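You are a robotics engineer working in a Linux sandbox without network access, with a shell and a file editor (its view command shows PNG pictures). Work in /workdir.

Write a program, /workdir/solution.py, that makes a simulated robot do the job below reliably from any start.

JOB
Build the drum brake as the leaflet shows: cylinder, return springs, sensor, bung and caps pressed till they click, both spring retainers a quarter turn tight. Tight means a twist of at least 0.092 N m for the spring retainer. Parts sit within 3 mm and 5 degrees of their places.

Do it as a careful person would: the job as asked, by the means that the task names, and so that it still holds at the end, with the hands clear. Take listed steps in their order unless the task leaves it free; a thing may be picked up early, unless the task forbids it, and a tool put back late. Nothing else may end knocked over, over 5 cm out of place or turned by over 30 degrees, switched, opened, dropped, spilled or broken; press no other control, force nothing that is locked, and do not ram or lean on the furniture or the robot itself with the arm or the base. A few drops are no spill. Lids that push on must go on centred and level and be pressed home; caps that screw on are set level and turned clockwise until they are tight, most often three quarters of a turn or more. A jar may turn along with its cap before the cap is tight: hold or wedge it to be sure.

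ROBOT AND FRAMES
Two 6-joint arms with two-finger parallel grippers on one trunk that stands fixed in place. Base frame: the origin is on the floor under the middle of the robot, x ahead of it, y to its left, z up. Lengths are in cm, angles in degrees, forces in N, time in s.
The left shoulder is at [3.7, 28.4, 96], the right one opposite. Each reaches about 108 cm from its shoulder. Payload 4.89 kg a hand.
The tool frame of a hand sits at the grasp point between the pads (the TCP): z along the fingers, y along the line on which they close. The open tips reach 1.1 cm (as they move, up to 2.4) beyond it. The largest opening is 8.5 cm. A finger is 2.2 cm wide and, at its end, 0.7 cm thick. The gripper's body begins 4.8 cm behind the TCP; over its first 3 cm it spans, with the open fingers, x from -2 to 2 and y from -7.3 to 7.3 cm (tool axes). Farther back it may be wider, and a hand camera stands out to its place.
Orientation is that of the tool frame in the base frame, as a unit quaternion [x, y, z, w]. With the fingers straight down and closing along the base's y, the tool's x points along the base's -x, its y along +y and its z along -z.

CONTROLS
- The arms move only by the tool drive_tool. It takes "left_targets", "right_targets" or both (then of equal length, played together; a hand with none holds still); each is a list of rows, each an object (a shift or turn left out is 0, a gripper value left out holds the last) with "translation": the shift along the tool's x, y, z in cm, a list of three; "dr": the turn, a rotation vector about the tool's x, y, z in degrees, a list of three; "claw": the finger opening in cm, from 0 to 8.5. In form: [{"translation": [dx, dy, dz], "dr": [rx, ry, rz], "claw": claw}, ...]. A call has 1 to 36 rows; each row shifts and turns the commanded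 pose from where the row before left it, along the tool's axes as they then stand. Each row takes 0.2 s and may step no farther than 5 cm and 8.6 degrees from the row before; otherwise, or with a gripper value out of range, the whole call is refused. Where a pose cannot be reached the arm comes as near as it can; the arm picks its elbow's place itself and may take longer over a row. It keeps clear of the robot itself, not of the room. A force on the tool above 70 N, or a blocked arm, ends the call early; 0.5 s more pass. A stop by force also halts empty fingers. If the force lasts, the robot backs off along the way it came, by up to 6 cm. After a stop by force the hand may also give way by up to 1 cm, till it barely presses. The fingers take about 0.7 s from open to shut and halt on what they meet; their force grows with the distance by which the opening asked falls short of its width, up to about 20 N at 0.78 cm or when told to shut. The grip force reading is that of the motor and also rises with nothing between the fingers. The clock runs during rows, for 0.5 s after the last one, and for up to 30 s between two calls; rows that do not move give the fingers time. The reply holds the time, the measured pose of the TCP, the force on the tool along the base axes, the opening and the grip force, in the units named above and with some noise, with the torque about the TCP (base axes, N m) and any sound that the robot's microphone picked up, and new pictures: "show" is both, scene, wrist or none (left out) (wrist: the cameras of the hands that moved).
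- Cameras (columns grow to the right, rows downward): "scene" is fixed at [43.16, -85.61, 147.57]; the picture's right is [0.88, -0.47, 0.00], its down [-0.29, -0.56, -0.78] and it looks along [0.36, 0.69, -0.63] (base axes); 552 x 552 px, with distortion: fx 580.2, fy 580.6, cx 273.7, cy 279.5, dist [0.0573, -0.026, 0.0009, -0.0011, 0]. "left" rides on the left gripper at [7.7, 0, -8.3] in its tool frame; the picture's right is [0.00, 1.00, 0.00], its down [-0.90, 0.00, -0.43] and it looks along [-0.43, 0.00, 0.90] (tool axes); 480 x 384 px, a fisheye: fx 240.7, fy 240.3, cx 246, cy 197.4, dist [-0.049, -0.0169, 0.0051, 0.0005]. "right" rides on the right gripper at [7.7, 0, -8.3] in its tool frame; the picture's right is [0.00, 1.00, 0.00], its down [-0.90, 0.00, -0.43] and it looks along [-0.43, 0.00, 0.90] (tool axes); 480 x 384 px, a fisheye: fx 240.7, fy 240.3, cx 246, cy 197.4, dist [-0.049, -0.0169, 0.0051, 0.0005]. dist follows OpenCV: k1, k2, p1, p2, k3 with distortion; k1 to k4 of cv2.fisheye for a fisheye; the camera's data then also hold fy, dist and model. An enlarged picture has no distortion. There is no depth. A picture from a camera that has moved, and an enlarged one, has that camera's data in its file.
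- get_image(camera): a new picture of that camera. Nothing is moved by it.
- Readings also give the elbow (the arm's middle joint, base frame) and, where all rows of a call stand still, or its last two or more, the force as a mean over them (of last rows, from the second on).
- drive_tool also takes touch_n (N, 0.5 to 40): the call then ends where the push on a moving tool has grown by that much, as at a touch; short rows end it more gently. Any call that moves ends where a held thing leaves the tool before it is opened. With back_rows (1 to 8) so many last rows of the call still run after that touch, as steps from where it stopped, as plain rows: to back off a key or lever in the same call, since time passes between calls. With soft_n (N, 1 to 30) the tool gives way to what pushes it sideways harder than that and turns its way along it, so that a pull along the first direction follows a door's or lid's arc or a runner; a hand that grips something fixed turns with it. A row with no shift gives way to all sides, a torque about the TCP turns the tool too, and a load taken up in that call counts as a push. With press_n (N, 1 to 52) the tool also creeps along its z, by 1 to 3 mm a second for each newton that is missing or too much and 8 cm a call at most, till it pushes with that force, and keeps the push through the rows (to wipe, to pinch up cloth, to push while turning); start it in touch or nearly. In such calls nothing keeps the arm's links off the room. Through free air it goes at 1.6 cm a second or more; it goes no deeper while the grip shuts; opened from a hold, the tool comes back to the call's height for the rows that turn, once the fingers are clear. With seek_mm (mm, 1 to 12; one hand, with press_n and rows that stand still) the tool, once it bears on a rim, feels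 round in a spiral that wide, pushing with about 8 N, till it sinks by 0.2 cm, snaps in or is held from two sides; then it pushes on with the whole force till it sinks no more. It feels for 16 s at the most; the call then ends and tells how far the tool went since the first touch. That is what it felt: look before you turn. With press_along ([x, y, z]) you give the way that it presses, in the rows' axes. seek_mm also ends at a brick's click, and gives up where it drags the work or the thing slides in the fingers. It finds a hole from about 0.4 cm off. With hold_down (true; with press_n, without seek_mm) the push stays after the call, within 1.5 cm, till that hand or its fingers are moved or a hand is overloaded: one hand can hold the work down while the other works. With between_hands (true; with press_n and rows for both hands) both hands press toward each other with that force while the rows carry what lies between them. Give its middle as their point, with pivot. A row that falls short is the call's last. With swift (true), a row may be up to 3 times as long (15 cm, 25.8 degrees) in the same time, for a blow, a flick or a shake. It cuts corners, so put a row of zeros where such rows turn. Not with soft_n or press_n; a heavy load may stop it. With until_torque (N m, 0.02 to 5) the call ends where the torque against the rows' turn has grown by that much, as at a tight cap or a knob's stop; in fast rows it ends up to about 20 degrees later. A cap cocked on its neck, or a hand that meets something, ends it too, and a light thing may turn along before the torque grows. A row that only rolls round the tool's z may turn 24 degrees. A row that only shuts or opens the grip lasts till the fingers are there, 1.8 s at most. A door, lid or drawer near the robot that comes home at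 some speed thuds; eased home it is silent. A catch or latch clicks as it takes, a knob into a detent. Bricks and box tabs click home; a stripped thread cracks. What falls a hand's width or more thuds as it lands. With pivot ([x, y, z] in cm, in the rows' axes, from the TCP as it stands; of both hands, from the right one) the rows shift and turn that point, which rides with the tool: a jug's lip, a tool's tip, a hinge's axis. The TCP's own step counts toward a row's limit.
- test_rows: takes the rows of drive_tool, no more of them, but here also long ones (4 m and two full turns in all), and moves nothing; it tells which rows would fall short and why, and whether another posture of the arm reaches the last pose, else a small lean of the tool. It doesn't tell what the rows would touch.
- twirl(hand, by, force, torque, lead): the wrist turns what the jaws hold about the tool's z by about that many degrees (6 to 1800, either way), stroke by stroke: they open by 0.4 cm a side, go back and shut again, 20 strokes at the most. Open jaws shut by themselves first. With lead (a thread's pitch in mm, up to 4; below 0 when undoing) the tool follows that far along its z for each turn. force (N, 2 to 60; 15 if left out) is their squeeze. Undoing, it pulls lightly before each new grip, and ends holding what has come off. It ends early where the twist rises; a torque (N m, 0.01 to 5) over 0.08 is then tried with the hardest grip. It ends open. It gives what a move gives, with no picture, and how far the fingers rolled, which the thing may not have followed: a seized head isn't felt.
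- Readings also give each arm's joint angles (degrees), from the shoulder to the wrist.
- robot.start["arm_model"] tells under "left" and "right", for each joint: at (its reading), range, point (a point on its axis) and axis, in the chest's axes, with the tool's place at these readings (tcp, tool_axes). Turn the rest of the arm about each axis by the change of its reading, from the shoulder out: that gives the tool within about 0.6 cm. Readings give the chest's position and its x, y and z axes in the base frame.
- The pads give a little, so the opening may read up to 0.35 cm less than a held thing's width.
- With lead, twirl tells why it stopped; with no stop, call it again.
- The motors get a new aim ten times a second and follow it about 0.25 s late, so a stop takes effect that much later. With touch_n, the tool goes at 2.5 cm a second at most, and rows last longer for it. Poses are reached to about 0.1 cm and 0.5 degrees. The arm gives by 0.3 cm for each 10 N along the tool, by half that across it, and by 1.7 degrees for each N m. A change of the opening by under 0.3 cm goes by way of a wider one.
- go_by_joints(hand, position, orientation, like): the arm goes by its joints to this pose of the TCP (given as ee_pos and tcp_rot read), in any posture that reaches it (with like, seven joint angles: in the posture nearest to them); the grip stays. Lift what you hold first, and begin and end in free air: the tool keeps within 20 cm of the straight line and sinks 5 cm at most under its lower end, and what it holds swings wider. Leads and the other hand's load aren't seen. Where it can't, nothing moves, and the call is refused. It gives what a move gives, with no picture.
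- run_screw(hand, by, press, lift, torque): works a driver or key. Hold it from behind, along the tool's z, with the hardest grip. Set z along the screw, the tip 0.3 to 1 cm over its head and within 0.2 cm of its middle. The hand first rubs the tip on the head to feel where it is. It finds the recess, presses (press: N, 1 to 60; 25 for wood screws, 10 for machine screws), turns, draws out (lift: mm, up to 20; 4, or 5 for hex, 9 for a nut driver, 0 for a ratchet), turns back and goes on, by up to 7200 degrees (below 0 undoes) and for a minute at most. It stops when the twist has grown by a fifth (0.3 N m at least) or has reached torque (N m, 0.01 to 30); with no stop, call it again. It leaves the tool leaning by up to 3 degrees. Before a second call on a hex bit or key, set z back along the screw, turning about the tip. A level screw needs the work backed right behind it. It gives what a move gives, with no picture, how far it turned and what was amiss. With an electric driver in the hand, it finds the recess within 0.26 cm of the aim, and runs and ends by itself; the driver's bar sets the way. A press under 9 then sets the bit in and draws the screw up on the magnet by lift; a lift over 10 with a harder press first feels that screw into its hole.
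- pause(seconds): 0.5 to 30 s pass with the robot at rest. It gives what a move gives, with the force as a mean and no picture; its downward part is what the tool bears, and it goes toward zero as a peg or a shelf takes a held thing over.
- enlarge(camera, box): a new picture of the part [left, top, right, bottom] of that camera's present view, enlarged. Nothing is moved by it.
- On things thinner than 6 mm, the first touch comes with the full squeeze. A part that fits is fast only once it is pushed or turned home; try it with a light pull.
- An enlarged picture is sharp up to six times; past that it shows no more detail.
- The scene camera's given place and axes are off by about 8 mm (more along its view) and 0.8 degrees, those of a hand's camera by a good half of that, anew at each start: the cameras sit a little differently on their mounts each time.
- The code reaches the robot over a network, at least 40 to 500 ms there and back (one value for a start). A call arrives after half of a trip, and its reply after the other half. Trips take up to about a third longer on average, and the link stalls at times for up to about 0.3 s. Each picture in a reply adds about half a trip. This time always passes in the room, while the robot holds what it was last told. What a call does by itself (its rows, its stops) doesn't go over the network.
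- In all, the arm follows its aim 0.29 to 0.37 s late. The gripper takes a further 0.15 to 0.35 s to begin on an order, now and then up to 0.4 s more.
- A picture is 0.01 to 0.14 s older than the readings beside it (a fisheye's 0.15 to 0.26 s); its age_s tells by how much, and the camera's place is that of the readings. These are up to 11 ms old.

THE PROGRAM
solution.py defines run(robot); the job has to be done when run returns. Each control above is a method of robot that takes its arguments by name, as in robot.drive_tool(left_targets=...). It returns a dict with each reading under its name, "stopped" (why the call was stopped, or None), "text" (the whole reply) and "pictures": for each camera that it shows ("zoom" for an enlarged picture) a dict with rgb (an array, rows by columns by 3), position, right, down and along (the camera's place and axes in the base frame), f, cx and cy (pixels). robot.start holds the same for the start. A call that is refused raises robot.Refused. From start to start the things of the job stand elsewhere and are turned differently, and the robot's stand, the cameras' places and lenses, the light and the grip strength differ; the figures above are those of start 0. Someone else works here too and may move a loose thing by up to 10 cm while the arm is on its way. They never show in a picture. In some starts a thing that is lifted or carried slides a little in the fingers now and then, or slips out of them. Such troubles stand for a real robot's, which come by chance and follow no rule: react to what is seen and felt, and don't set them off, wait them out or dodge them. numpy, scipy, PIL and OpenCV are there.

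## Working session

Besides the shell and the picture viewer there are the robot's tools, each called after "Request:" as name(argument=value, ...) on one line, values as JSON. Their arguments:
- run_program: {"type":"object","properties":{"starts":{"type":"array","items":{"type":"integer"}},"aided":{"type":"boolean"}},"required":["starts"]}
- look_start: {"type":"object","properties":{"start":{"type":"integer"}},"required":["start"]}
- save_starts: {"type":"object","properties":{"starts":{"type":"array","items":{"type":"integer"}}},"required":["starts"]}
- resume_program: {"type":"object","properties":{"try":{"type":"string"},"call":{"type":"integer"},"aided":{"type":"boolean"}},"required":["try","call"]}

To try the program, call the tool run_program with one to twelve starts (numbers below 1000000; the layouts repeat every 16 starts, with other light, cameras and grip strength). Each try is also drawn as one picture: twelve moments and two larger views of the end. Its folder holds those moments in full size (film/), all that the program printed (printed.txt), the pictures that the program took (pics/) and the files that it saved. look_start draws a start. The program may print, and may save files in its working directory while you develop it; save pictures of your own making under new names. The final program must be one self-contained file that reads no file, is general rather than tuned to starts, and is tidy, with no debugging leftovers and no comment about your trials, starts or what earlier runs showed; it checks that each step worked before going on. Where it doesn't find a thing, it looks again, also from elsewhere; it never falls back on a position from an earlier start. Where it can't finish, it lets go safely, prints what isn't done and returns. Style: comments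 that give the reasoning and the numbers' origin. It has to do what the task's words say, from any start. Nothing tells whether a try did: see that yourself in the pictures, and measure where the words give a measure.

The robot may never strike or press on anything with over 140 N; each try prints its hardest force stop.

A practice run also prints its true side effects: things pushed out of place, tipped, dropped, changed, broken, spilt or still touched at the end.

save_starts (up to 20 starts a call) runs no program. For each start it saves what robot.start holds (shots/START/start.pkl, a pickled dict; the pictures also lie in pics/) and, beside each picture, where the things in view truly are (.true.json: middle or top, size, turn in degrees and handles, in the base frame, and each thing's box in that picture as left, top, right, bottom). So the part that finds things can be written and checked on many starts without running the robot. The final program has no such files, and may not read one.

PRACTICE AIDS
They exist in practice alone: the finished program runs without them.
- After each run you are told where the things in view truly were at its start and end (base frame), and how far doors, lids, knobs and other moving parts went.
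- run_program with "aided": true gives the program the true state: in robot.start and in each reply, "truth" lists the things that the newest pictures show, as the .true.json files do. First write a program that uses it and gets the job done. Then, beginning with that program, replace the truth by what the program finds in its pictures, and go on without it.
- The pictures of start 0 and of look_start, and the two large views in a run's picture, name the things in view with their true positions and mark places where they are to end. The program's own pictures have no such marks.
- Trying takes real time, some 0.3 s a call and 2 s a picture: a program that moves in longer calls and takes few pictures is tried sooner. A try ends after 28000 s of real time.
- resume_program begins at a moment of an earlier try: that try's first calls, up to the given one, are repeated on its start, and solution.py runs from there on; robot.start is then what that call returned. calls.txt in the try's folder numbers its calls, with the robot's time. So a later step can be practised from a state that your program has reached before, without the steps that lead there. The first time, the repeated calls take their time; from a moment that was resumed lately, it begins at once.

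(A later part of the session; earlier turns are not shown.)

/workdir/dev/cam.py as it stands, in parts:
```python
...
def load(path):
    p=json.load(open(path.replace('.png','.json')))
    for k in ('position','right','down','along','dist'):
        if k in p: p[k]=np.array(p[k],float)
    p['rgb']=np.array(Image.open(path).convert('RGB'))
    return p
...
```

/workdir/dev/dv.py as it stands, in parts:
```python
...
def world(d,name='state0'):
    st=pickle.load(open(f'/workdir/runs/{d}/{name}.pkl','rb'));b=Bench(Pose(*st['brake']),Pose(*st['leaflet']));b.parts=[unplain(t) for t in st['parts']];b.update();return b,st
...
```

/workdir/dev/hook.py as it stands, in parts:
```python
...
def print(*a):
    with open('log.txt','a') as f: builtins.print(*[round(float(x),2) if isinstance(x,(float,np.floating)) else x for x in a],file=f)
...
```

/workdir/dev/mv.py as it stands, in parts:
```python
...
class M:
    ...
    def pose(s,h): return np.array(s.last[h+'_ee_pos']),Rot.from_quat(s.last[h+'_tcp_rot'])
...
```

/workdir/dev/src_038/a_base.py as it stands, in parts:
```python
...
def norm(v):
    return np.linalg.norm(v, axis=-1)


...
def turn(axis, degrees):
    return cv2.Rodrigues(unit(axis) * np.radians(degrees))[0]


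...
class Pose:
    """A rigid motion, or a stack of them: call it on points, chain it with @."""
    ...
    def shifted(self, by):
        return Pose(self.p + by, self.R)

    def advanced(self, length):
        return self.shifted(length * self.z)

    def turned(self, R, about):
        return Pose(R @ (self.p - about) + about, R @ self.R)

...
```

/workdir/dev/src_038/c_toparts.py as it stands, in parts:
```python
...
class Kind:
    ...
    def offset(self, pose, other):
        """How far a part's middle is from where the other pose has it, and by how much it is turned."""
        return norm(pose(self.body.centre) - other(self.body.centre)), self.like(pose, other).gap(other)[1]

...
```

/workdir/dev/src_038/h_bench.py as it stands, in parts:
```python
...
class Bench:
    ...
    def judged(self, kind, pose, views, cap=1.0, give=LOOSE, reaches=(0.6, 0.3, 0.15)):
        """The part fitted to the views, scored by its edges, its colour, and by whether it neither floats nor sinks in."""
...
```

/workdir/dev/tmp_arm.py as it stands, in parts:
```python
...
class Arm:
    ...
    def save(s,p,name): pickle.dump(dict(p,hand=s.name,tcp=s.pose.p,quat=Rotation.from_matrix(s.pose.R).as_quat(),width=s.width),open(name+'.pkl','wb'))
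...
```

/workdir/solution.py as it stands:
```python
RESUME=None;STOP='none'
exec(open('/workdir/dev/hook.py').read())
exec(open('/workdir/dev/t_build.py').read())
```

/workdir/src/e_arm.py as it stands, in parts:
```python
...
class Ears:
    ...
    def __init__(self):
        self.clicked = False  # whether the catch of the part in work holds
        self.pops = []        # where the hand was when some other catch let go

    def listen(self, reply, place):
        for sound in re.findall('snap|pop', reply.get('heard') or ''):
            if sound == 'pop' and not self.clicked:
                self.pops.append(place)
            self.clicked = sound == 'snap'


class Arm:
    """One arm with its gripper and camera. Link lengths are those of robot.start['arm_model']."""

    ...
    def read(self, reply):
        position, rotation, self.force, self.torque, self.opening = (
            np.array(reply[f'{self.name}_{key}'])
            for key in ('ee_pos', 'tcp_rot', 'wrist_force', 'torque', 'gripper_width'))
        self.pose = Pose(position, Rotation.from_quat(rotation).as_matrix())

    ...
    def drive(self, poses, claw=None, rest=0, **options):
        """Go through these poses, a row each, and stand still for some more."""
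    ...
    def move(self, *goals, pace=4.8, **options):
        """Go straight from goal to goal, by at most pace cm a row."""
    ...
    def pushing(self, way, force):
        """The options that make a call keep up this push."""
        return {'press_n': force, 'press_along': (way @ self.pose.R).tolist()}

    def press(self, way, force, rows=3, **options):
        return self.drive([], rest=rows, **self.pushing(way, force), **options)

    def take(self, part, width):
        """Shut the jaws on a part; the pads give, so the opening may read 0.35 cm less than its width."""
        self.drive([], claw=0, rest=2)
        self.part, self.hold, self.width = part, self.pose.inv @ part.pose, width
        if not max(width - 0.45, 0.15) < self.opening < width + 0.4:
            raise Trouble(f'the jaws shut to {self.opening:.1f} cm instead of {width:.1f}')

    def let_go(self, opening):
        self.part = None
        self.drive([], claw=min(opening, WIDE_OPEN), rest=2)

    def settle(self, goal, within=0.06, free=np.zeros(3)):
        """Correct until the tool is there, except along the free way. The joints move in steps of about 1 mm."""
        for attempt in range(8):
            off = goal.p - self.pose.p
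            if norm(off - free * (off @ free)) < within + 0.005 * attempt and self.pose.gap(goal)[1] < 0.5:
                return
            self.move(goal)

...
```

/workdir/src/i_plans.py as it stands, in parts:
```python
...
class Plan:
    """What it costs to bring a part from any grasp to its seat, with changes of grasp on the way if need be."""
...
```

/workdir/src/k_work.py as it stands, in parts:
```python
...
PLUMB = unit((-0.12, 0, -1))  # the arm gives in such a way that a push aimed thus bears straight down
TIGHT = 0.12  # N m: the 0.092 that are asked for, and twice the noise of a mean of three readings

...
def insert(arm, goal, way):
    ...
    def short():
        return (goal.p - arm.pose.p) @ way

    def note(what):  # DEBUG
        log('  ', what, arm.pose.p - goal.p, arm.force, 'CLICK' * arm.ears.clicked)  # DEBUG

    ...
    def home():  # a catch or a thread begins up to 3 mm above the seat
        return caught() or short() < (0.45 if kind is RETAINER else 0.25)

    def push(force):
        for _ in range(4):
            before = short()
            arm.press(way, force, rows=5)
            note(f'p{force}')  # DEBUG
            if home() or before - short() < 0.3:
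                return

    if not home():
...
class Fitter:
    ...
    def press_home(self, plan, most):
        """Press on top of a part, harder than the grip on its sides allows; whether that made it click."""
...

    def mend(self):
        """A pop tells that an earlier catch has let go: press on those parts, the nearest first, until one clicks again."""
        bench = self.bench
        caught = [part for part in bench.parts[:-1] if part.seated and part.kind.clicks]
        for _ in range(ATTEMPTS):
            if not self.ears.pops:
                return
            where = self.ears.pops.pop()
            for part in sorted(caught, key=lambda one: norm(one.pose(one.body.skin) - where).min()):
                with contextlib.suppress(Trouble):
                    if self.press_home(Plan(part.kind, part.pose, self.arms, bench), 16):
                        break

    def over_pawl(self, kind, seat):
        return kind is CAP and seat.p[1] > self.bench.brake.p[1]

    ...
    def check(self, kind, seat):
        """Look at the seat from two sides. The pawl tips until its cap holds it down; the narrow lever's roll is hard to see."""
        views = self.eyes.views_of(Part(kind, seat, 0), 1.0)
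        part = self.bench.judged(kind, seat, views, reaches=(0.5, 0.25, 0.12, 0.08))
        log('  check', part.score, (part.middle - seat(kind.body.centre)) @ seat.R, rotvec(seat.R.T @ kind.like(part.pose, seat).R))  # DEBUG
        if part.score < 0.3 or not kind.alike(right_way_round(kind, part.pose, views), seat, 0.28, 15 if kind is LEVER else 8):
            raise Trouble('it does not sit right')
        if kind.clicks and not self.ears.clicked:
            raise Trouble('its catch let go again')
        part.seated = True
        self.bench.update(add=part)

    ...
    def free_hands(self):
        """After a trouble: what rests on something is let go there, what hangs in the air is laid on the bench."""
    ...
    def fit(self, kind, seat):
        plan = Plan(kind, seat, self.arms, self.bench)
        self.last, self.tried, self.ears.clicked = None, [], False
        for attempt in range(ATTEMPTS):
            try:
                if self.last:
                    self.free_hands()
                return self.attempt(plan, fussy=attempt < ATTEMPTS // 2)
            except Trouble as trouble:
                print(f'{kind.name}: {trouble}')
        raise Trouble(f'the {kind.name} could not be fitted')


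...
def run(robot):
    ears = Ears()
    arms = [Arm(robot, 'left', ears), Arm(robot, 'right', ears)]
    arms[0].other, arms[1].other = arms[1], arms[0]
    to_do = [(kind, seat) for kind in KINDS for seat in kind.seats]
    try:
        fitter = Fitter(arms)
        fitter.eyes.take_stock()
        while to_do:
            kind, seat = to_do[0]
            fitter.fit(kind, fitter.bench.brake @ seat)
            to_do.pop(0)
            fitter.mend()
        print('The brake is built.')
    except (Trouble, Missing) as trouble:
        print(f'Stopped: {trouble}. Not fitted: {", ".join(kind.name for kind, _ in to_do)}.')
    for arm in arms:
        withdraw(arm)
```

View /workdir/pics/s.png

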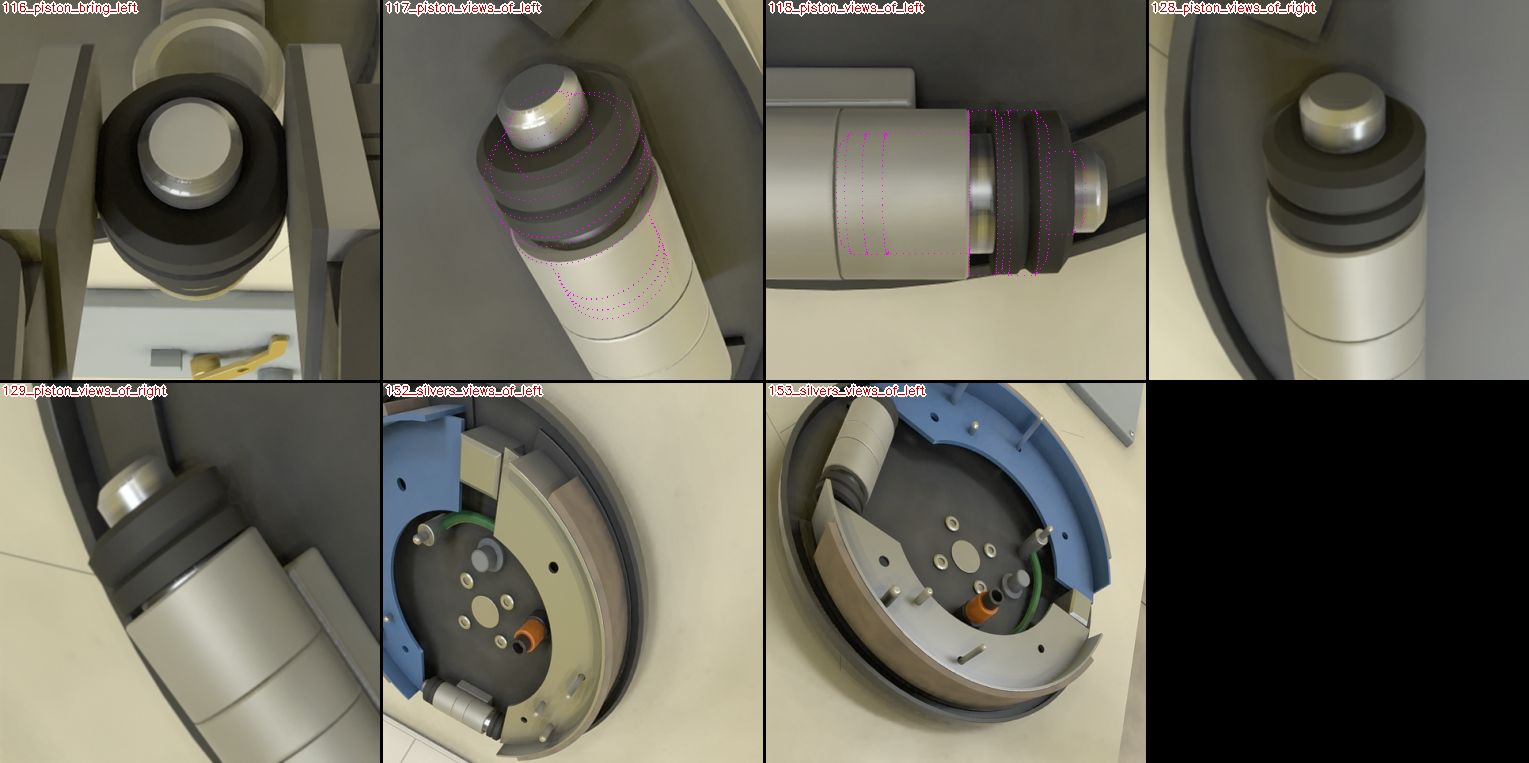

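```bash
cd /workdir; for d in runs/03[189]*; do echo -n "$(( $(grep '##' $d/log.txt | grep -o snap | wc -l) - $(grep '##' $d/log.txt | grep -o pop | wc -l) )) "; done; echo; ./dv <<'E'
sub('k_',"""    def push(force):
        for _ in range(4):
            before = short()
            arm.press(way, force, rows=5)
            note(f'p{force}')  # DEBUG
            if home() or before - short() < 0.3:
                return
""","""    def push(force):  # until it sinks no more
        for _ in range(10):
            before, sideways = short(), arm.force - way * (arm.force @ way)
            arm.drive([arm.pose.shifted(GIVE * sideways * (norm(sideways) > 3))], rest=4, **arm.pushing(way, force))
            note(f'p{force}')  # DEBUG
            if caught() or before - short() < 0.08:
                return
""")
sub('k_',"""TIGHT = 0.12""","""GIVE = 0.015  # cm by which the arm gives for each newton across the tool
TIGHT = 0.12""")
sub('k_',"""        part = self.bench.judged(kind, seat, views, reaches=(0.5, 0.25, 0.12, 0.08))
""","""        part = max((self.bench.judged(kind, seat.advanced(out), views, reaches=(0.5, 0.25, 0.12, 0.08))
                    for out in (0, 0.4, 0.8)), key=lambda one: one.score - 0.2 * kind.offset(one.pose, seat)[0])
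""")
sub('e_',"""        self.clicked = False  # whether the catch of the part in work holds
        self.pops = []        # where the hand was when some other catch let go
""","""        self.holding = 0      # how many catches hold
        self.clicked = False  # whether that of the part in work does
        self.popped = None    # where the hand was when one last let go
""")
sub('e_',"""            if sound == 'pop' and not self.clicked:
                self.pops.append(place)
            self.clicked = sound == 'snap'
""","""            self.clicked = sound == 'snap'
            self.holding += 1 if self.clicked else -1
            if not self.clicked:
                self.popped = place
""")
s=open('/workdir/src/k_work.py').read()
a=s.index('    def mend(self):');b=s.index('    def over_pawl')
s=s[:a]+'''    def mend(self):
        """If an earlier catch has let go, press on those parts, the nearest first, until it takes again; whether all hold."""
        caught = [part for part in self.bench.parts if part.seated and part.kind.clicks]
        if self.ears.holding < len(caught):
            newest = self.bench.parts[-1] if self.ears.clicked else None
            caught.sort(key=lambda one: (one is newest, norm(one.pose(one.body.skin) - self.ears.popped).min()))
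        for part in 3 * caught:
            if self.ears.holding < len(caught):
                with contextlib.suppress(Trouble):
                    self.press_home(Plan(part.kind, part.pose, self.arms, self.bench), 16)
        return self.ears.holding >= len(caught)

'''+s[b:]
open('/workdir/src/k_work.py','w').write(s)
sub('k_',"""                    self.free_hands()
""","""                    self.free_hands()
                    self.mend()
""")
sub('k_',"""            fitter.mend()
        print('The brake is built.')""","""            all_hold = fitter.mend()
        print('The brake is built.' if all_hold else 'All parts are in place, but a catch has let go and does not take again.')""")
bench,st=world('039_start64','state273')
seat=bench.brake@PISTON.seats[0];views=lws('039_start64/11[78]_*')
for out in (0,.4,.8):
    p=bench.judged(PISTON,seat.advanced(out),views,reaches=(0.5, 0.25, 0.12, 0.08));print(p.score,PISTON.offset(p.pose,seat))
E
cat > dev/t_x.py <<'E'
def yaw(seat):
    t=ROBOT.get_image(camera='scene').get('truth');t=t['things'] if isinstance(t,dict) else t
    return [[v for k,v in x.items() if 'turn' in k or 'yaw' in k] for x in t if x['name']=='spring retainer' and norm(np.array(x['centre'])-seat.p)<2]
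def tighten(arm, seat):
    print('  T0',yaw(seat),arm.pose.p-seat.p,arm.opening,ROBOT.last[arm.name+'_gripper_force'])
    arm.move(arm.pose.turned(turn(-Z, 72), seat.p), rest=1, **arm.pushing(-Z, 4))
    rec=[]
    for grip,n in enumerate((24,17)):
        near=arm.pose;done=False
        for i in range(1,n+1):
            g=near.turned(turn(-Z, 2*i), seat.p)
            if grip==0: arm.move(g)
            else: arm.move(arm.pose.turned(turn(-Z,2),seat.p))
            rec.append(np.r_[grip,i,arm.torque[2],np.cross((arm.pose.p - seat.p) / 100, arm.force)[2],arm.force,arm.opening,arm.pose.p-g.p,near.gap(arm.pose)[1]])
            if rec[-1][2]+rec[-1][3]>.16 and not done:
                done=True
                for k in range(3):
                    arm.drive([],rest=1+2*(k==2));rec.append(np.r_[grip,-1,arm.torque[2],np.cross((arm.pose.p - seat.p) / 100, arm.force)[2],arm.force,arm.opening,arm.pose.p-g.p,near.gap(arm.pose)[1]])
                print('  Tstop',i,yaw(seat))
        print('  Tend',yaw(seat))
        if grip==0:
            part=arm.part;arm.let_go(2.8)
            tool=Pose(np.r_[seat.p[:2],arm.pose.p[2]],turn(Z,50)@arm.pose.R);arm.settle(tool);part.pose=seat;arm.take(part,1.95)
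    np.save(f'twist{ROBOT.n}.npy',np.array(rec))
E
./build dev; echo "exec(open('/workdir/dev/t_x.py').read())" >> solution.py; python - <<'E'
import json,glob
print(json.load(open(glob.glob('/workdir/shots/0/pics/*scene*.true.json')[0]))['things'][12])
E
```

```text
7 7 7 7 7 7 7 7 7 7 7 7 7 7 7 2 4 7 7 7 7 7 5 7 
0.3757528411277409 (0.1800357009488577, 2.887843679455626)
0.7380746093182647 (0.36762704505922605, 2.335729011457671)
0.7235612341565136 (0.36615206406221135, 2.55593555533052)
{'name': 'spring retainer', 'centre': [73.6, -50.9, 74.4], 'size': [2.0, 1.9, 0.9], 'yaw': 51.0, 'tilt': 0, 'foot_top_z': [74.0, 74.9], 'box': [347, 484, 362, 500]}
```

Request:
run_program(starts=[64,68,70,71,73,74,75,76], aided=true)

```text
start 64: the program ran to its end; ended at 1938 s after 849 calls; force stops 0; side effects: none; picture: runs/040_start64/film.png
truly, at the start (base frame, cm): brake piston middle [77.3, 47.5, 75.2], turned 116.0 degrees; brake piston middle [61.2, 45.0, 75.2], turned -76.0 degrees; silver brake shoe middle [83.1, 12.5, 75.9], turned -99.0 degrees; blue brake shoe middle [73.5, -14.8, 75.9], turned -130.0 degrees; adjuster strut middle [79.5, 36.5, 76.7], turned -90.0 degrees; yellow hold-down spring middle [85.7, -58.2, 75.1], turned 80.0 degrees; yellow hold-down spring middle [93.4, -19.8, 75.1], turned -131.0 degrees; handbrake lever middle [103.8, -40.3, 74.6], turned 40.0 degrees; adjuster pawl middle [89.6, -36.8, 75.3], turned 86.0 degrees; wheel cylinder middle [101.3, 30.0, 76.1], turned -99.0 degrees; red return spring middle [83.6, 36.2, 75.5], turned -96.0 degrees; green return spring middle [95.4, 43.6, 75.2], turned -157.0 degrees; spring retainer middle [73.6, -50.9, 74.4], turned 51.0 degrees; spring retainer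 middle [77.7, -28.1, 74.4], turned 73.0 degrees; white pivot cap middle [87.8, -51.7, 74.5], turned -141.0 degrees; white pivot cap middle [92.4, -50.2, 74.5], turned 119.0 degrees
truly, at the end (base frame, cm): brake piston middle [89.3, 1.5, 79.1], turned 90.0 degrees; brake piston middle [89.3, -3.5, 79.1], turned -90.0 degrees; silver brake shoe middle [80.0, 5.3, 79.2], turned -90.0 degrees; blue brake shoe middle [80.1, -7.3, 79.2], turned -90.0 degrees; adjuster strut middle [83.5, -1.0, 79.4], turned -90.0 degrees; yellow hold-down spring middle [79.8, -10.2, 80.4], turned 171.0 degrees; yellow hold-down spring middle [79.7, 8.1, 80.4], turned 8.0 degrees; handbrake lever middle [80.6, -6.9, 79.9], turned -90.0 degrees; adjuster pawl middle [83.8, 5.1, 79.9], turned -89.0 degrees; wheel cylinder middle [89.3, -1.0, 78.4], turned -90.0 degrees; red return spring middle [86.1, -1.0, 79.5], turned 90.0 degrees; green return spring middle [73.9, -1.0, 79.5], turned -90.0 degrees; spring retainer middle [79.7, -10.2, 82.0], turned -2.0 degrees; spring retainer middle [79.7, 8.2, 82.0], turned 147.0 degrees; white pivot cap middle [85.3, 7.3, 81.0], turned -59.0 degrees; white pivot cap middle [85.3, -9.4, 81.0], turned 68.0 degrees

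start 68: the program ran to its end; ended at 2056 s after 849 calls; force stops 0; side effects: none; picture: runs/040_start68/film.png
truly, at the start (base frame, cm): brake piston middle [61.9, 24.2, 75.2], turned 158.0 degrees; brake piston middle [73.9, 38.0, 75.2], turned 158.0 degrees; silver brake shoe middle [64.4, -6.8, 75.9], turned -27.0 degrees; blue brake shoe middle [75.7, -27.3, 75.9], turned -94.0 degrees; adjuster strut middle [80.1, 15.6, 75.3], turned 121.0 degrees; yellow hold-down spring middle [61.9, -31.3, 75.1], turned 94.0 degrees; yellow hold-down spring middle [90.8, -35.6, 75.1], turned 133.0 degrees; handbrake lever middle [96.7, -63.4, 74.6], turned 103.0 degrees; adjuster pawl middle [66.2, -59.6, 74.3], turned 147.0 degrees; wheel cylinder middle [97.5, 23.7, 76.1], turned -17.0 degrees; red return spring middle [86.4, 33.7, 75.9], turned -102.0 degrees; green return spring middle [100.3, 14.3, 74.9], turned -88.0 degrees; spring retainer middle [78.6, -59.9, 74.4], turned -116.0 degrees; spring retainer middle [66.4, -36.2, 74.4], turned 0.0 degrees; white pivot cap middle [79.6, -51.3, 75.5], turned 124.0 degrees; orange speed sensor middle [63.7, 38.4, 76.0], turned 55.0 degrees
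truly, at the end (base frame, cm): brake piston middle [89.3, -8.5, 79.1], turned 90.0 degrees; brake piston middle [89.3, -13.5, 79.1], turned -90.0 degrees; silver brake shoe middle [80.0, -4.7, 79.2], turned -90.0 degrees; blue brake shoe middle [80.0, -17.3, 79.2], turned -90.0 degrees; adjuster strut middle [83.5, -11.0, 79.4], turned -90.0 degrees; yellow hold-down spring middle [79.7, -1.9, 80.4], turned 174.0 degrees; yellow hold-down spring middle [79.7, -20.2, 80.4], turned -148.0 degrees; handbrake lever middle [80.6, -16.9, 79.9], turned -90.0 degrees; adjuster pawl middle [83.7, -4.9, 79.8], turned -90.0 degrees; wheel cylinder middle [89.3, -11.0, 78.4], turned 90.0 degrees; red return spring middle [86.1, -11.0, 79.5], turned 90.0 degrees; green return spring middle [73.9, -11.0, 79.5], turned 90.0 degrees; spring retainer middle [79.7, -20.2, 82.0], turned 173.0 degrees; spring retainer middle [79.7, -1.8, 82.0], turned -74.0 degrees; white pivot cap middle [85.3, -19.4, 81.1], turned 180.0 degrees; white pivot cap middle [85.2, -2.6, 81.1], turned -117.0 degrees

start 70: the program ran to its end; ended at 1815 s after 720 calls; force stops 0; side effects: none; picture: runs/040_start70/film.png
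truly, at the start (base frame, cm): brake piston middle [75.7, 30.1, 76.2], turned -93.0 degrees; brake piston middle [61.9, 29.5, 75.2], turned 2.0 degrees; silver brake shoe middle [70.1, 14.9, 75.9], turned 109.0 degrees; blue brake shoe middle [81.5, -18.0, 75.9], turned -81.0 degrees; adjuster strut middle [100.8, 35.6, 74.8], turned 76.0 degrees; yellow hold-down spring middle [105.3, -27.7, 75.1], turned 19.0 degrees; yellow hold-down spring middle [90.7, -40.3, 76.1], turned 36.0 degrees; handbrake lever middle [105.5, -36.0, 74.6], turned 179.0 degrees; adjuster pawl middle [85.3, -51.6, 74.3], turned -124.0 degrees; wheel cylinder middle [92.5, 41.8, 77.1], turned 48.0 degrees; red return spring middle [75.9, 46.9, 74.9], turned 3.0 degrees; green return spring middle [89.0, 23.2, 74.9], turned 157.0 degrees; spring retainer middle [60.9, -39.9, 74.4], turned -172.0 degrees; spring retainer middle [72.6, -38.3, 75.4], turned 117.0 degrees; white pivot cap middle [70.5, -50.5, 74.5], turned -115.0 degrees; white pivot cap middle [80.3, -36.7, 75.5], turned -93.0 degrees
truly, at the end (base frame, cm): brake piston middle [89.3, 1.5, 79.1], turned 90.0 degrees; brake piston middle [89.3, -3.5, 79.1], turned -90.0 degrees; silver brake shoe middle [80.0, 5.3, 79.2], turned -90.0 degrees; blue brake shoe middle [80.0, -7.3, 79.2], turned -90.0 degrees; adjuster strut middle [83.5, -1.0, 79.4], turned -90.0 degrees; yellow hold-down spring middle [79.7, 8.2, 80.4], turned 100.0 degrees; yellow hold-down spring middle [79.7, -10.2, 80.4], turned 10.0 degrees; handbrake lever middle [80.6, -7.0, 79.9], turned -90.0 degrees; adjuster pawl middle [83.8, 5.1, 79.9], turned -88.0 degrees; wheel cylinder middle [89.3, -1.0, 78.4], turned 90.0 degrees; red return spring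 middle [86.1, -1.0, 79.5], turned 90.0 degrees; green return spring middle [73.9, -1.0, 79.5], turned 91.0 degrees; spring retainer middle [79.7, -10.2, 82.0], turned 142.0 degrees; spring retainer middle [79.7, 8.2, 82.0], turned 164.0 degrees; white pivot cap middle [85.3, 7.3, 81.0], turned -5.0 degrees; white pivot cap middle [85.3, -9.4, 81.0], turned -173.0 degrees

start 71: the program ran to its end; ended at 2133 s after 821 calls; force stops 0; side effects: none; picture: runs/040_start71/film.png
truly, at the start (base frame, cm): brake piston middle [68.8, 24.8, 75.2], turned 167.0 degrees; brake piston middle [64.1, 17.6, 75.2], turned 49.0 degrees; silver brake shoe middle [82.4, 13.4, 75.9], turned -104.0 degrees; blue brake shoe middle [72.5, -11.8, 75.9], turned -107.0 degrees; adjuster strut middle [81.8, 38.9, 75.8], turned -99.0 degrees; yellow hold-down spring middle [85.7, -30.5, 76.1], turned 143.0 degrees; yellow hold-down spring middle [90.8, -14.4, 75.1], turned 98.0 degrees; handbrake lever middle [111.5, -35.8, 74.6], turned -57.0 degrees; adjuster pawl middle [61.4, -30.8, 74.3], turned 88.0 degrees; wheel cylinder middle [92.7, 49.4, 75.2], turned -11.0 degrees; red return spring middle [71.2, 40.6, 75.5], turned 74.0 degrees; green return spring middle [87.4, 35.8, 75.9], turned 95.0 degrees; spring retainer middle [78.0, -30.1, 75.4], turned -74.0 degrees; spring retainer middle [65.0, -48.6, 74.4], turned -106.0 degrees; white pivot cap middle [94.1, -21.2, 74.5], turned 50.0 degrees; white pivot cap middle [80.5, -24.4, 74.5], turned -33.0 degrees
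truly, at the end (base frame, cm): brake piston middle [89.3, -3.5, 79.1], turned -90.0 degrees; brake piston middle [89.3, 1.5, 79.1], turned 90.0 degrees; silver brake shoe middle [80.0, 5.3, 79.2], turned -90.0 degrees; blue brake shoe middle [80.0, -7.3, 79.2], turned -90.0 degrees; adjuster strut middle [83.5, -1.0, 79.4], turned -90.0 degrees; yellow hold-down spring middle [79.7, -10.2, 80.4], turned -127.0 degrees; yellow hold-down spring middle [79.6, 8.1, 80.4], turned -144.0 degrees; handbrake lever middle [80.6, -6.9, 79.9], turned -90.0 degrees; adjuster pawl middle [83.9, 5.1, 79.9], turned -87.0 degrees; wheel cylinder middle [89.3, -1.0, 78.4], turned -91.0 degrees; red return spring middle [86.1, -1.0, 79.5], turned 90.0 degrees; green return spring middle [73.9, -1.0, 79.5], turned 90.0 degrees; spring retainer middle [79.7, 8.2, 82.0], turned -163.0 degrees; spring retainer middle [79.7, -10.2, 82.0], turned -164.0 degrees; white pivot cap middle [85.3, -9.4, 81.1], turned -176.0 degrees; white pivot cap middle [85.3, 7.4, 81.0], turned 74.0 degrees

start 73: the program ran to its end; ended at 2074 s after 931 calls; force stops 0; side effects: none; picture: runs/040_start73/film.png
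truly, at the start (base frame, cm): brake piston middle [87.5, 42.3, 75.2], turned 138.0 degrees; brake piston middle [100.1, 38.9, 75.3], turned 88.0 degrees; silver brake shoe middle [79.7, 14.3, 75.9], turned -84.0 degrees; blue brake shoe middle [86.8, -28.9, 75.9], turned -92.0 degrees; adjuster strut middle [82.9, 27.8, 75.8], turned 136.0 degrees; yellow hold-down spring middle [76.8, -46.8, 76.1], turned -138.0 degrees; yellow hold-down spring middle [72.4, -44.2, 76.1], turned -111.0 degrees; handbrake lever middle [86.9, -56.4, 74.6], turned 123.0 degrees; adjuster pawl middle [86.8, -42.9, 75.3], turned 170.0 degrees; wheel cylinder middle [62.2, 28.2, 76.1], turned -104.0 degrees; red return spring middle [66.4, 6.8, 74.9], turned 92.0 degrees; green return spring middle [100.2, 31.4, 74.9], turned 91.0 degrees; spring retainer middle [76.4, -56.0, 74.4], turned 41.0 degrees; spring retainer middle [63.4, -34.5, 75.0], turned -128.0 degrees; white pivot cap middle [93.4, -38.2, 75.5], turned 76.0 degrees; white pivot cap middle [62.3, -5.9, 74.5], turned -175.0 degrees
truly, at the end (base frame, cm): brake piston middle [89.3, -8.5, 79.1], turned -90.0 degrees; brake piston middle [89.3, -3.5, 79.1], turned 90.0 degrees; silver brake shoe middle [80.0, 0.3, 79.2], turned -90.0 degrees; blue brake shoe middle [80.0, -12.4, 79.2], turned -90.0 degrees; adjuster strut middle [83.5, -6.1, 79.4], turned -90.0 degrees; yellow hold-down spring middle [79.8, -15.2, 80.4], turned -51.0 degrees; yellow hold-down spring middle [79.7, 3.1, 80.4], turned -22.0 degrees; handbrake lever middle [80.6, -12.0, 79.9], turned -90.0 degrees; adjuster pawl middle [83.8, 0.1, 79.9], turned -88.0 degrees; wheel cylinder middle [89.3, -6.0, 78.4], turned 90.0 degrees; red return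 spring middle [86.1, -6.0, 79.5], turned 90.0 degrees; green return spring middle [73.9, -6.0, 79.5], turned -90.0 degrees; spring retainer middle [79.7, -15.2, 82.0], turned -7.0 degrees; spring retainer middle [79.7, 3.2, 82.0], turned 96.0 degrees; white pivot cap middle [85.3, 2.3, 81.0], turned 149.0 degrees; white pivot cap middle [85.3, -14.5, 81.0], turned 141.0 degrees

start 74: the program ran to its end; ended at 2254 s after 899 calls; force stops 0; side effects: none; picture: runs/040_start74/film.png
truly, at the start (base frame, cm): brake piston middle [66.1, 14.0, 75.2], turned 144.0 degrees; brake piston middle [75.7, 52.0, 75.2], turned -177.0 degrees; silver brake shoe middle [80.4, 23.7, 75.9], turned 96.0 degrees; blue brake shoe middle [74.1, -13.0, 75.9], turned -97.0 degrees; adjuster strut middle [95.1, 46.0, 75.5], turned 65.0 degrees; yellow hold-down spring middle [97.6, -3.7, 75.1], turned -150.0 degrees; yellow hold-down spring middle [59.4, -15.2, 75.1], turned -23.0 degrees; handbrake lever middle [87.4, -32.1, 75.6], turned 24.0 degrees; adjuster pawl middle [95.2, -19.2, 74.3], turned 9.0 degrees; wheel cylinder middle [85.5, 40.5, 77.1], turned -84.0 degrees; red return spring middle [102.5, 27.5, 74.5], turned 23.0 degrees; green return spring middle [64.8, 47.5, 75.1], turned -146.0 degrees; spring retainer middle [71.9, -44.1, 74.4], turned -27.0 degrees; spring retainer middle [75.5, -34.6, 75.4], turned -172.0 degrees; white pivot cap middle [97.0, -44.0, 74.5], turned 45.0 degrees; white pivot cap middle [69.1, -22.3, 74.5], turned -162.0 degrees
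truly, at the end (base frame, cm): brake piston middle [89.3, 6.5, 79.1], turned 90.0 degrees; brake piston middle [89.3, 1.5, 79.1], turned -90.0 degrees; silver brake shoe middle [80.0, 10.4, 79.2], turned -90.0 degrees; blue brake shoe middle [80.0, -2.3, 79.2], turned -90.0 degrees; adjuster strut middle [83.5, 4.0, 79.4], turned -90.0 degrees; yellow hold-down spring middle [79.7, 13.2, 80.4], turned -141.0 degrees; yellow hold-down spring middle [79.7, -5.3, 80.4], turned 40.0 degrees; handbrake lever middle [80.6, -2.0, 79.9], turned -90.0 degrees; adjuster pawl middle [83.7, 10.3, 79.9], turned -91.0 degrees; wheel cylinder middle [89.3, 4.0, 78.4], turned -90.0 degrees; red return spring middle [86.1, 4.0, 79.5], turned -90.0 degrees; green return spring middle [73.9, 4.0, 79.5], turned 90.0 degrees; spring retainer middle [79.7, -5.2, 82.0], turned -82.0 degrees; spring retainer middle [79.7, 13.2, 82.0], turned 159.0 degrees; white pivot cap middle [85.3, 12.4, 81.0], turned 97.0 degrees; white pivot cap middle [85.2, -4.4, 81.0], turned 173.0 degrees

start 75: the program ran to its end; ended at 1909 s after 850 calls; force stops 0; side effects: none; picture: runs/040_start75/film.png
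truly, at the start (base frame, cm): brake piston middle [65.9, 5.5, 75.2], turned -33.0 degrees; brake piston middle [59.4, 21.1, 75.2], turned 74.0 degrees; silver brake shoe middle [81.5, 6.4, 75.9], turned -109.0 degrees; blue brake shoe middle [70.0, -25.7, 75.9], turned -88.0 degrees; adjuster strut middle [74.1, 29.1, 76.5], turned 88.0 degrees; yellow hold-down spring middle [73.8, -34.9, 75.1], turned -72.0 degrees; yellow hold-down spring middle [87.8, -45.8, 76.1], turned 4.0 degrees; handbrake lever middle [76.6, -63.3, 74.6], turned -56.0 degrees; adjuster pawl middle [91.0, -23.3, 74.3], turned 61.0 degrees; wheel cylinder middle [61.2, 31.6, 76.1], turned -103.0 degrees; red return spring middle [95.9, 32.5, 75.8], turned 12.0 degrees; green return spring middle [98.0, 20.5, 74.9], turned 77.0 degrees; spring retainer middle [90.4, -33.2, 74.4], turned -108.0 degrees; spring retainer middle [61.6, -49.4, 74.4], turned 68.0 degrees; white pivot cap middle [64.3, -44.4, 75.5], turned -4.0 degrees; white pivot cap middle [73.4, -43.9, 75.5], turned -89.0 degrees
truly, at the end (base frame, cm): brake piston middle [89.3, -8.5, 79.1], turned 90.0 degrees; brake piston middle [89.3, -13.5, 79.1], turned -89.0 degrees; silver brake shoe middle [80.0, -4.7, 79.2], turned -90.0 degrees; blue brake shoe middle [80.0, -17.3, 79.2], turned -90.0 degrees; adjuster strut middle [83.4, -11.1, 79.4], turned -90.0 degrees; yellow hold-down spring middle [79.7, -1.8, 80.4], turned 18.0 degrees; yellow hold-down spring middle [79.7, -20.3, 80.4], turned 66.0 degrees; handbrake lever middle [80.6, -17.0, 79.9], turned -90.0 degrees; adjuster pawl middle [83.8, -4.9, 79.9], turned -89.0 degrees; wheel cylinder middle [89.3, -11.0, 78.4], turned -90.0 degrees; red return spring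 middle [86.1, -11.0, 79.5], turned 90.0 degrees; green return spring middle [73.9, -11.0, 79.5], turned 90.0 degrees; spring retainer middle [79.7, -1.8, 82.0], turned 175.0 degrees; spring retainer middle [79.7, -20.2, 82.0], turned -20.0 degrees; white pivot cap middle [85.2, -2.7, 81.0], turned -158.0 degrees; white pivot cap middle [85.2, -19.4, 81.0], turned -76.0 degrees

start 76: the program ran to its end; ended at 1913 s after 802 calls; force stops 0; side effects: none; picture: runs/040_start76/film.png
truly, at the start (base frame, cm): brake piston middle [67.1, 21.6, 75.2], turned 89.0 degrees; brake piston middle [77.8, 38.8, 76.2], turned -146.0 degrees; silver brake shoe middle [90.6, 12.8, 75.9], turned -104.0 degrees; blue brake shoe middle [71.8, -19.4, 75.9], turned 48.0 degrees; adjuster strut middle [83.1, 31.0, 76.1], turned 96.0 degrees; yellow hold-down spring middle [97.1, -22.2, 75.1], turned 101.0 degrees; yellow hold-down spring middle [66.2, -40.5, 75.1], turned 72.0 degrees; handbrake lever middle [77.8, -38.9, 75.6], turned -67.0 degrees; adjuster pawl middle [95.7, -46.4, 75.5], turned -154.0 degrees; wheel cylinder middle [66.2, 35.9, 76.1], turned -129.0 degrees; red return spring middle [105.8, 30.6, 74.9], turned 93.0 degrees; green return spring middle [94.5, 29.2, 75.9], turned -80.0 degrees; spring retainer middle [87.2, -42.9, 75.4], turned 19.0 degrees; spring retainer middle [100.5, -31.2, 74.4], turned 83.0 degrees; white pivot cap middle [68.4, -53.0, 74.5], turned -76.0 degrees; white pivot cap middle [87.1, -56.8, 74.5], turned -149.0 degrees
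truly, at the end (base frame, cm): brake piston middle [94.3, -3.5, 79.1], turned 90.0 degrees; brake piston middle [94.3, -8.5, 79.1], turned -90.0 degrees; silver brake shoe middle [85.0, 0.3, 79.2], turned -90.0 degrees; blue brake shoe middle [85.1, -12.4, 79.2], turned -90.0 degrees; adjuster strut middle [88.5, -6.1, 79.4], turned -90.0 degrees; yellow hold-down spring middle [84.7, 3.1, 80.4], turned -131.0 degrees; yellow hold-down spring middle [84.7, -15.3, 80.4], turned 173.0 degrees; handbrake lever middle [85.6, -12.1, 79.9], turned -90.0 degrees; adjuster pawl middle [88.8, 0.1, 79.9], turned -88.0 degrees; wheel cylinder middle [94.3, -6.0, 78.4], turned 90.0 degrees; red return spring middle [91.1, -6.0, 79.5], turned 90.0 degrees; green return spring middle [78.9, -6.0, 79.5], turned -90.0 degrees; spring retainer middle [84.7, -15.2, 82.0], turned -47.0 degrees; spring retainer middle [84.7, 3.2, 82.0], turned -18.0 degrees; white pivot cap middle [90.3, 2.3, 81.0], turned -29.0 degrees; white pivot cap middle [90.3, -14.5, 81.0], turned -172.0 degrees
```

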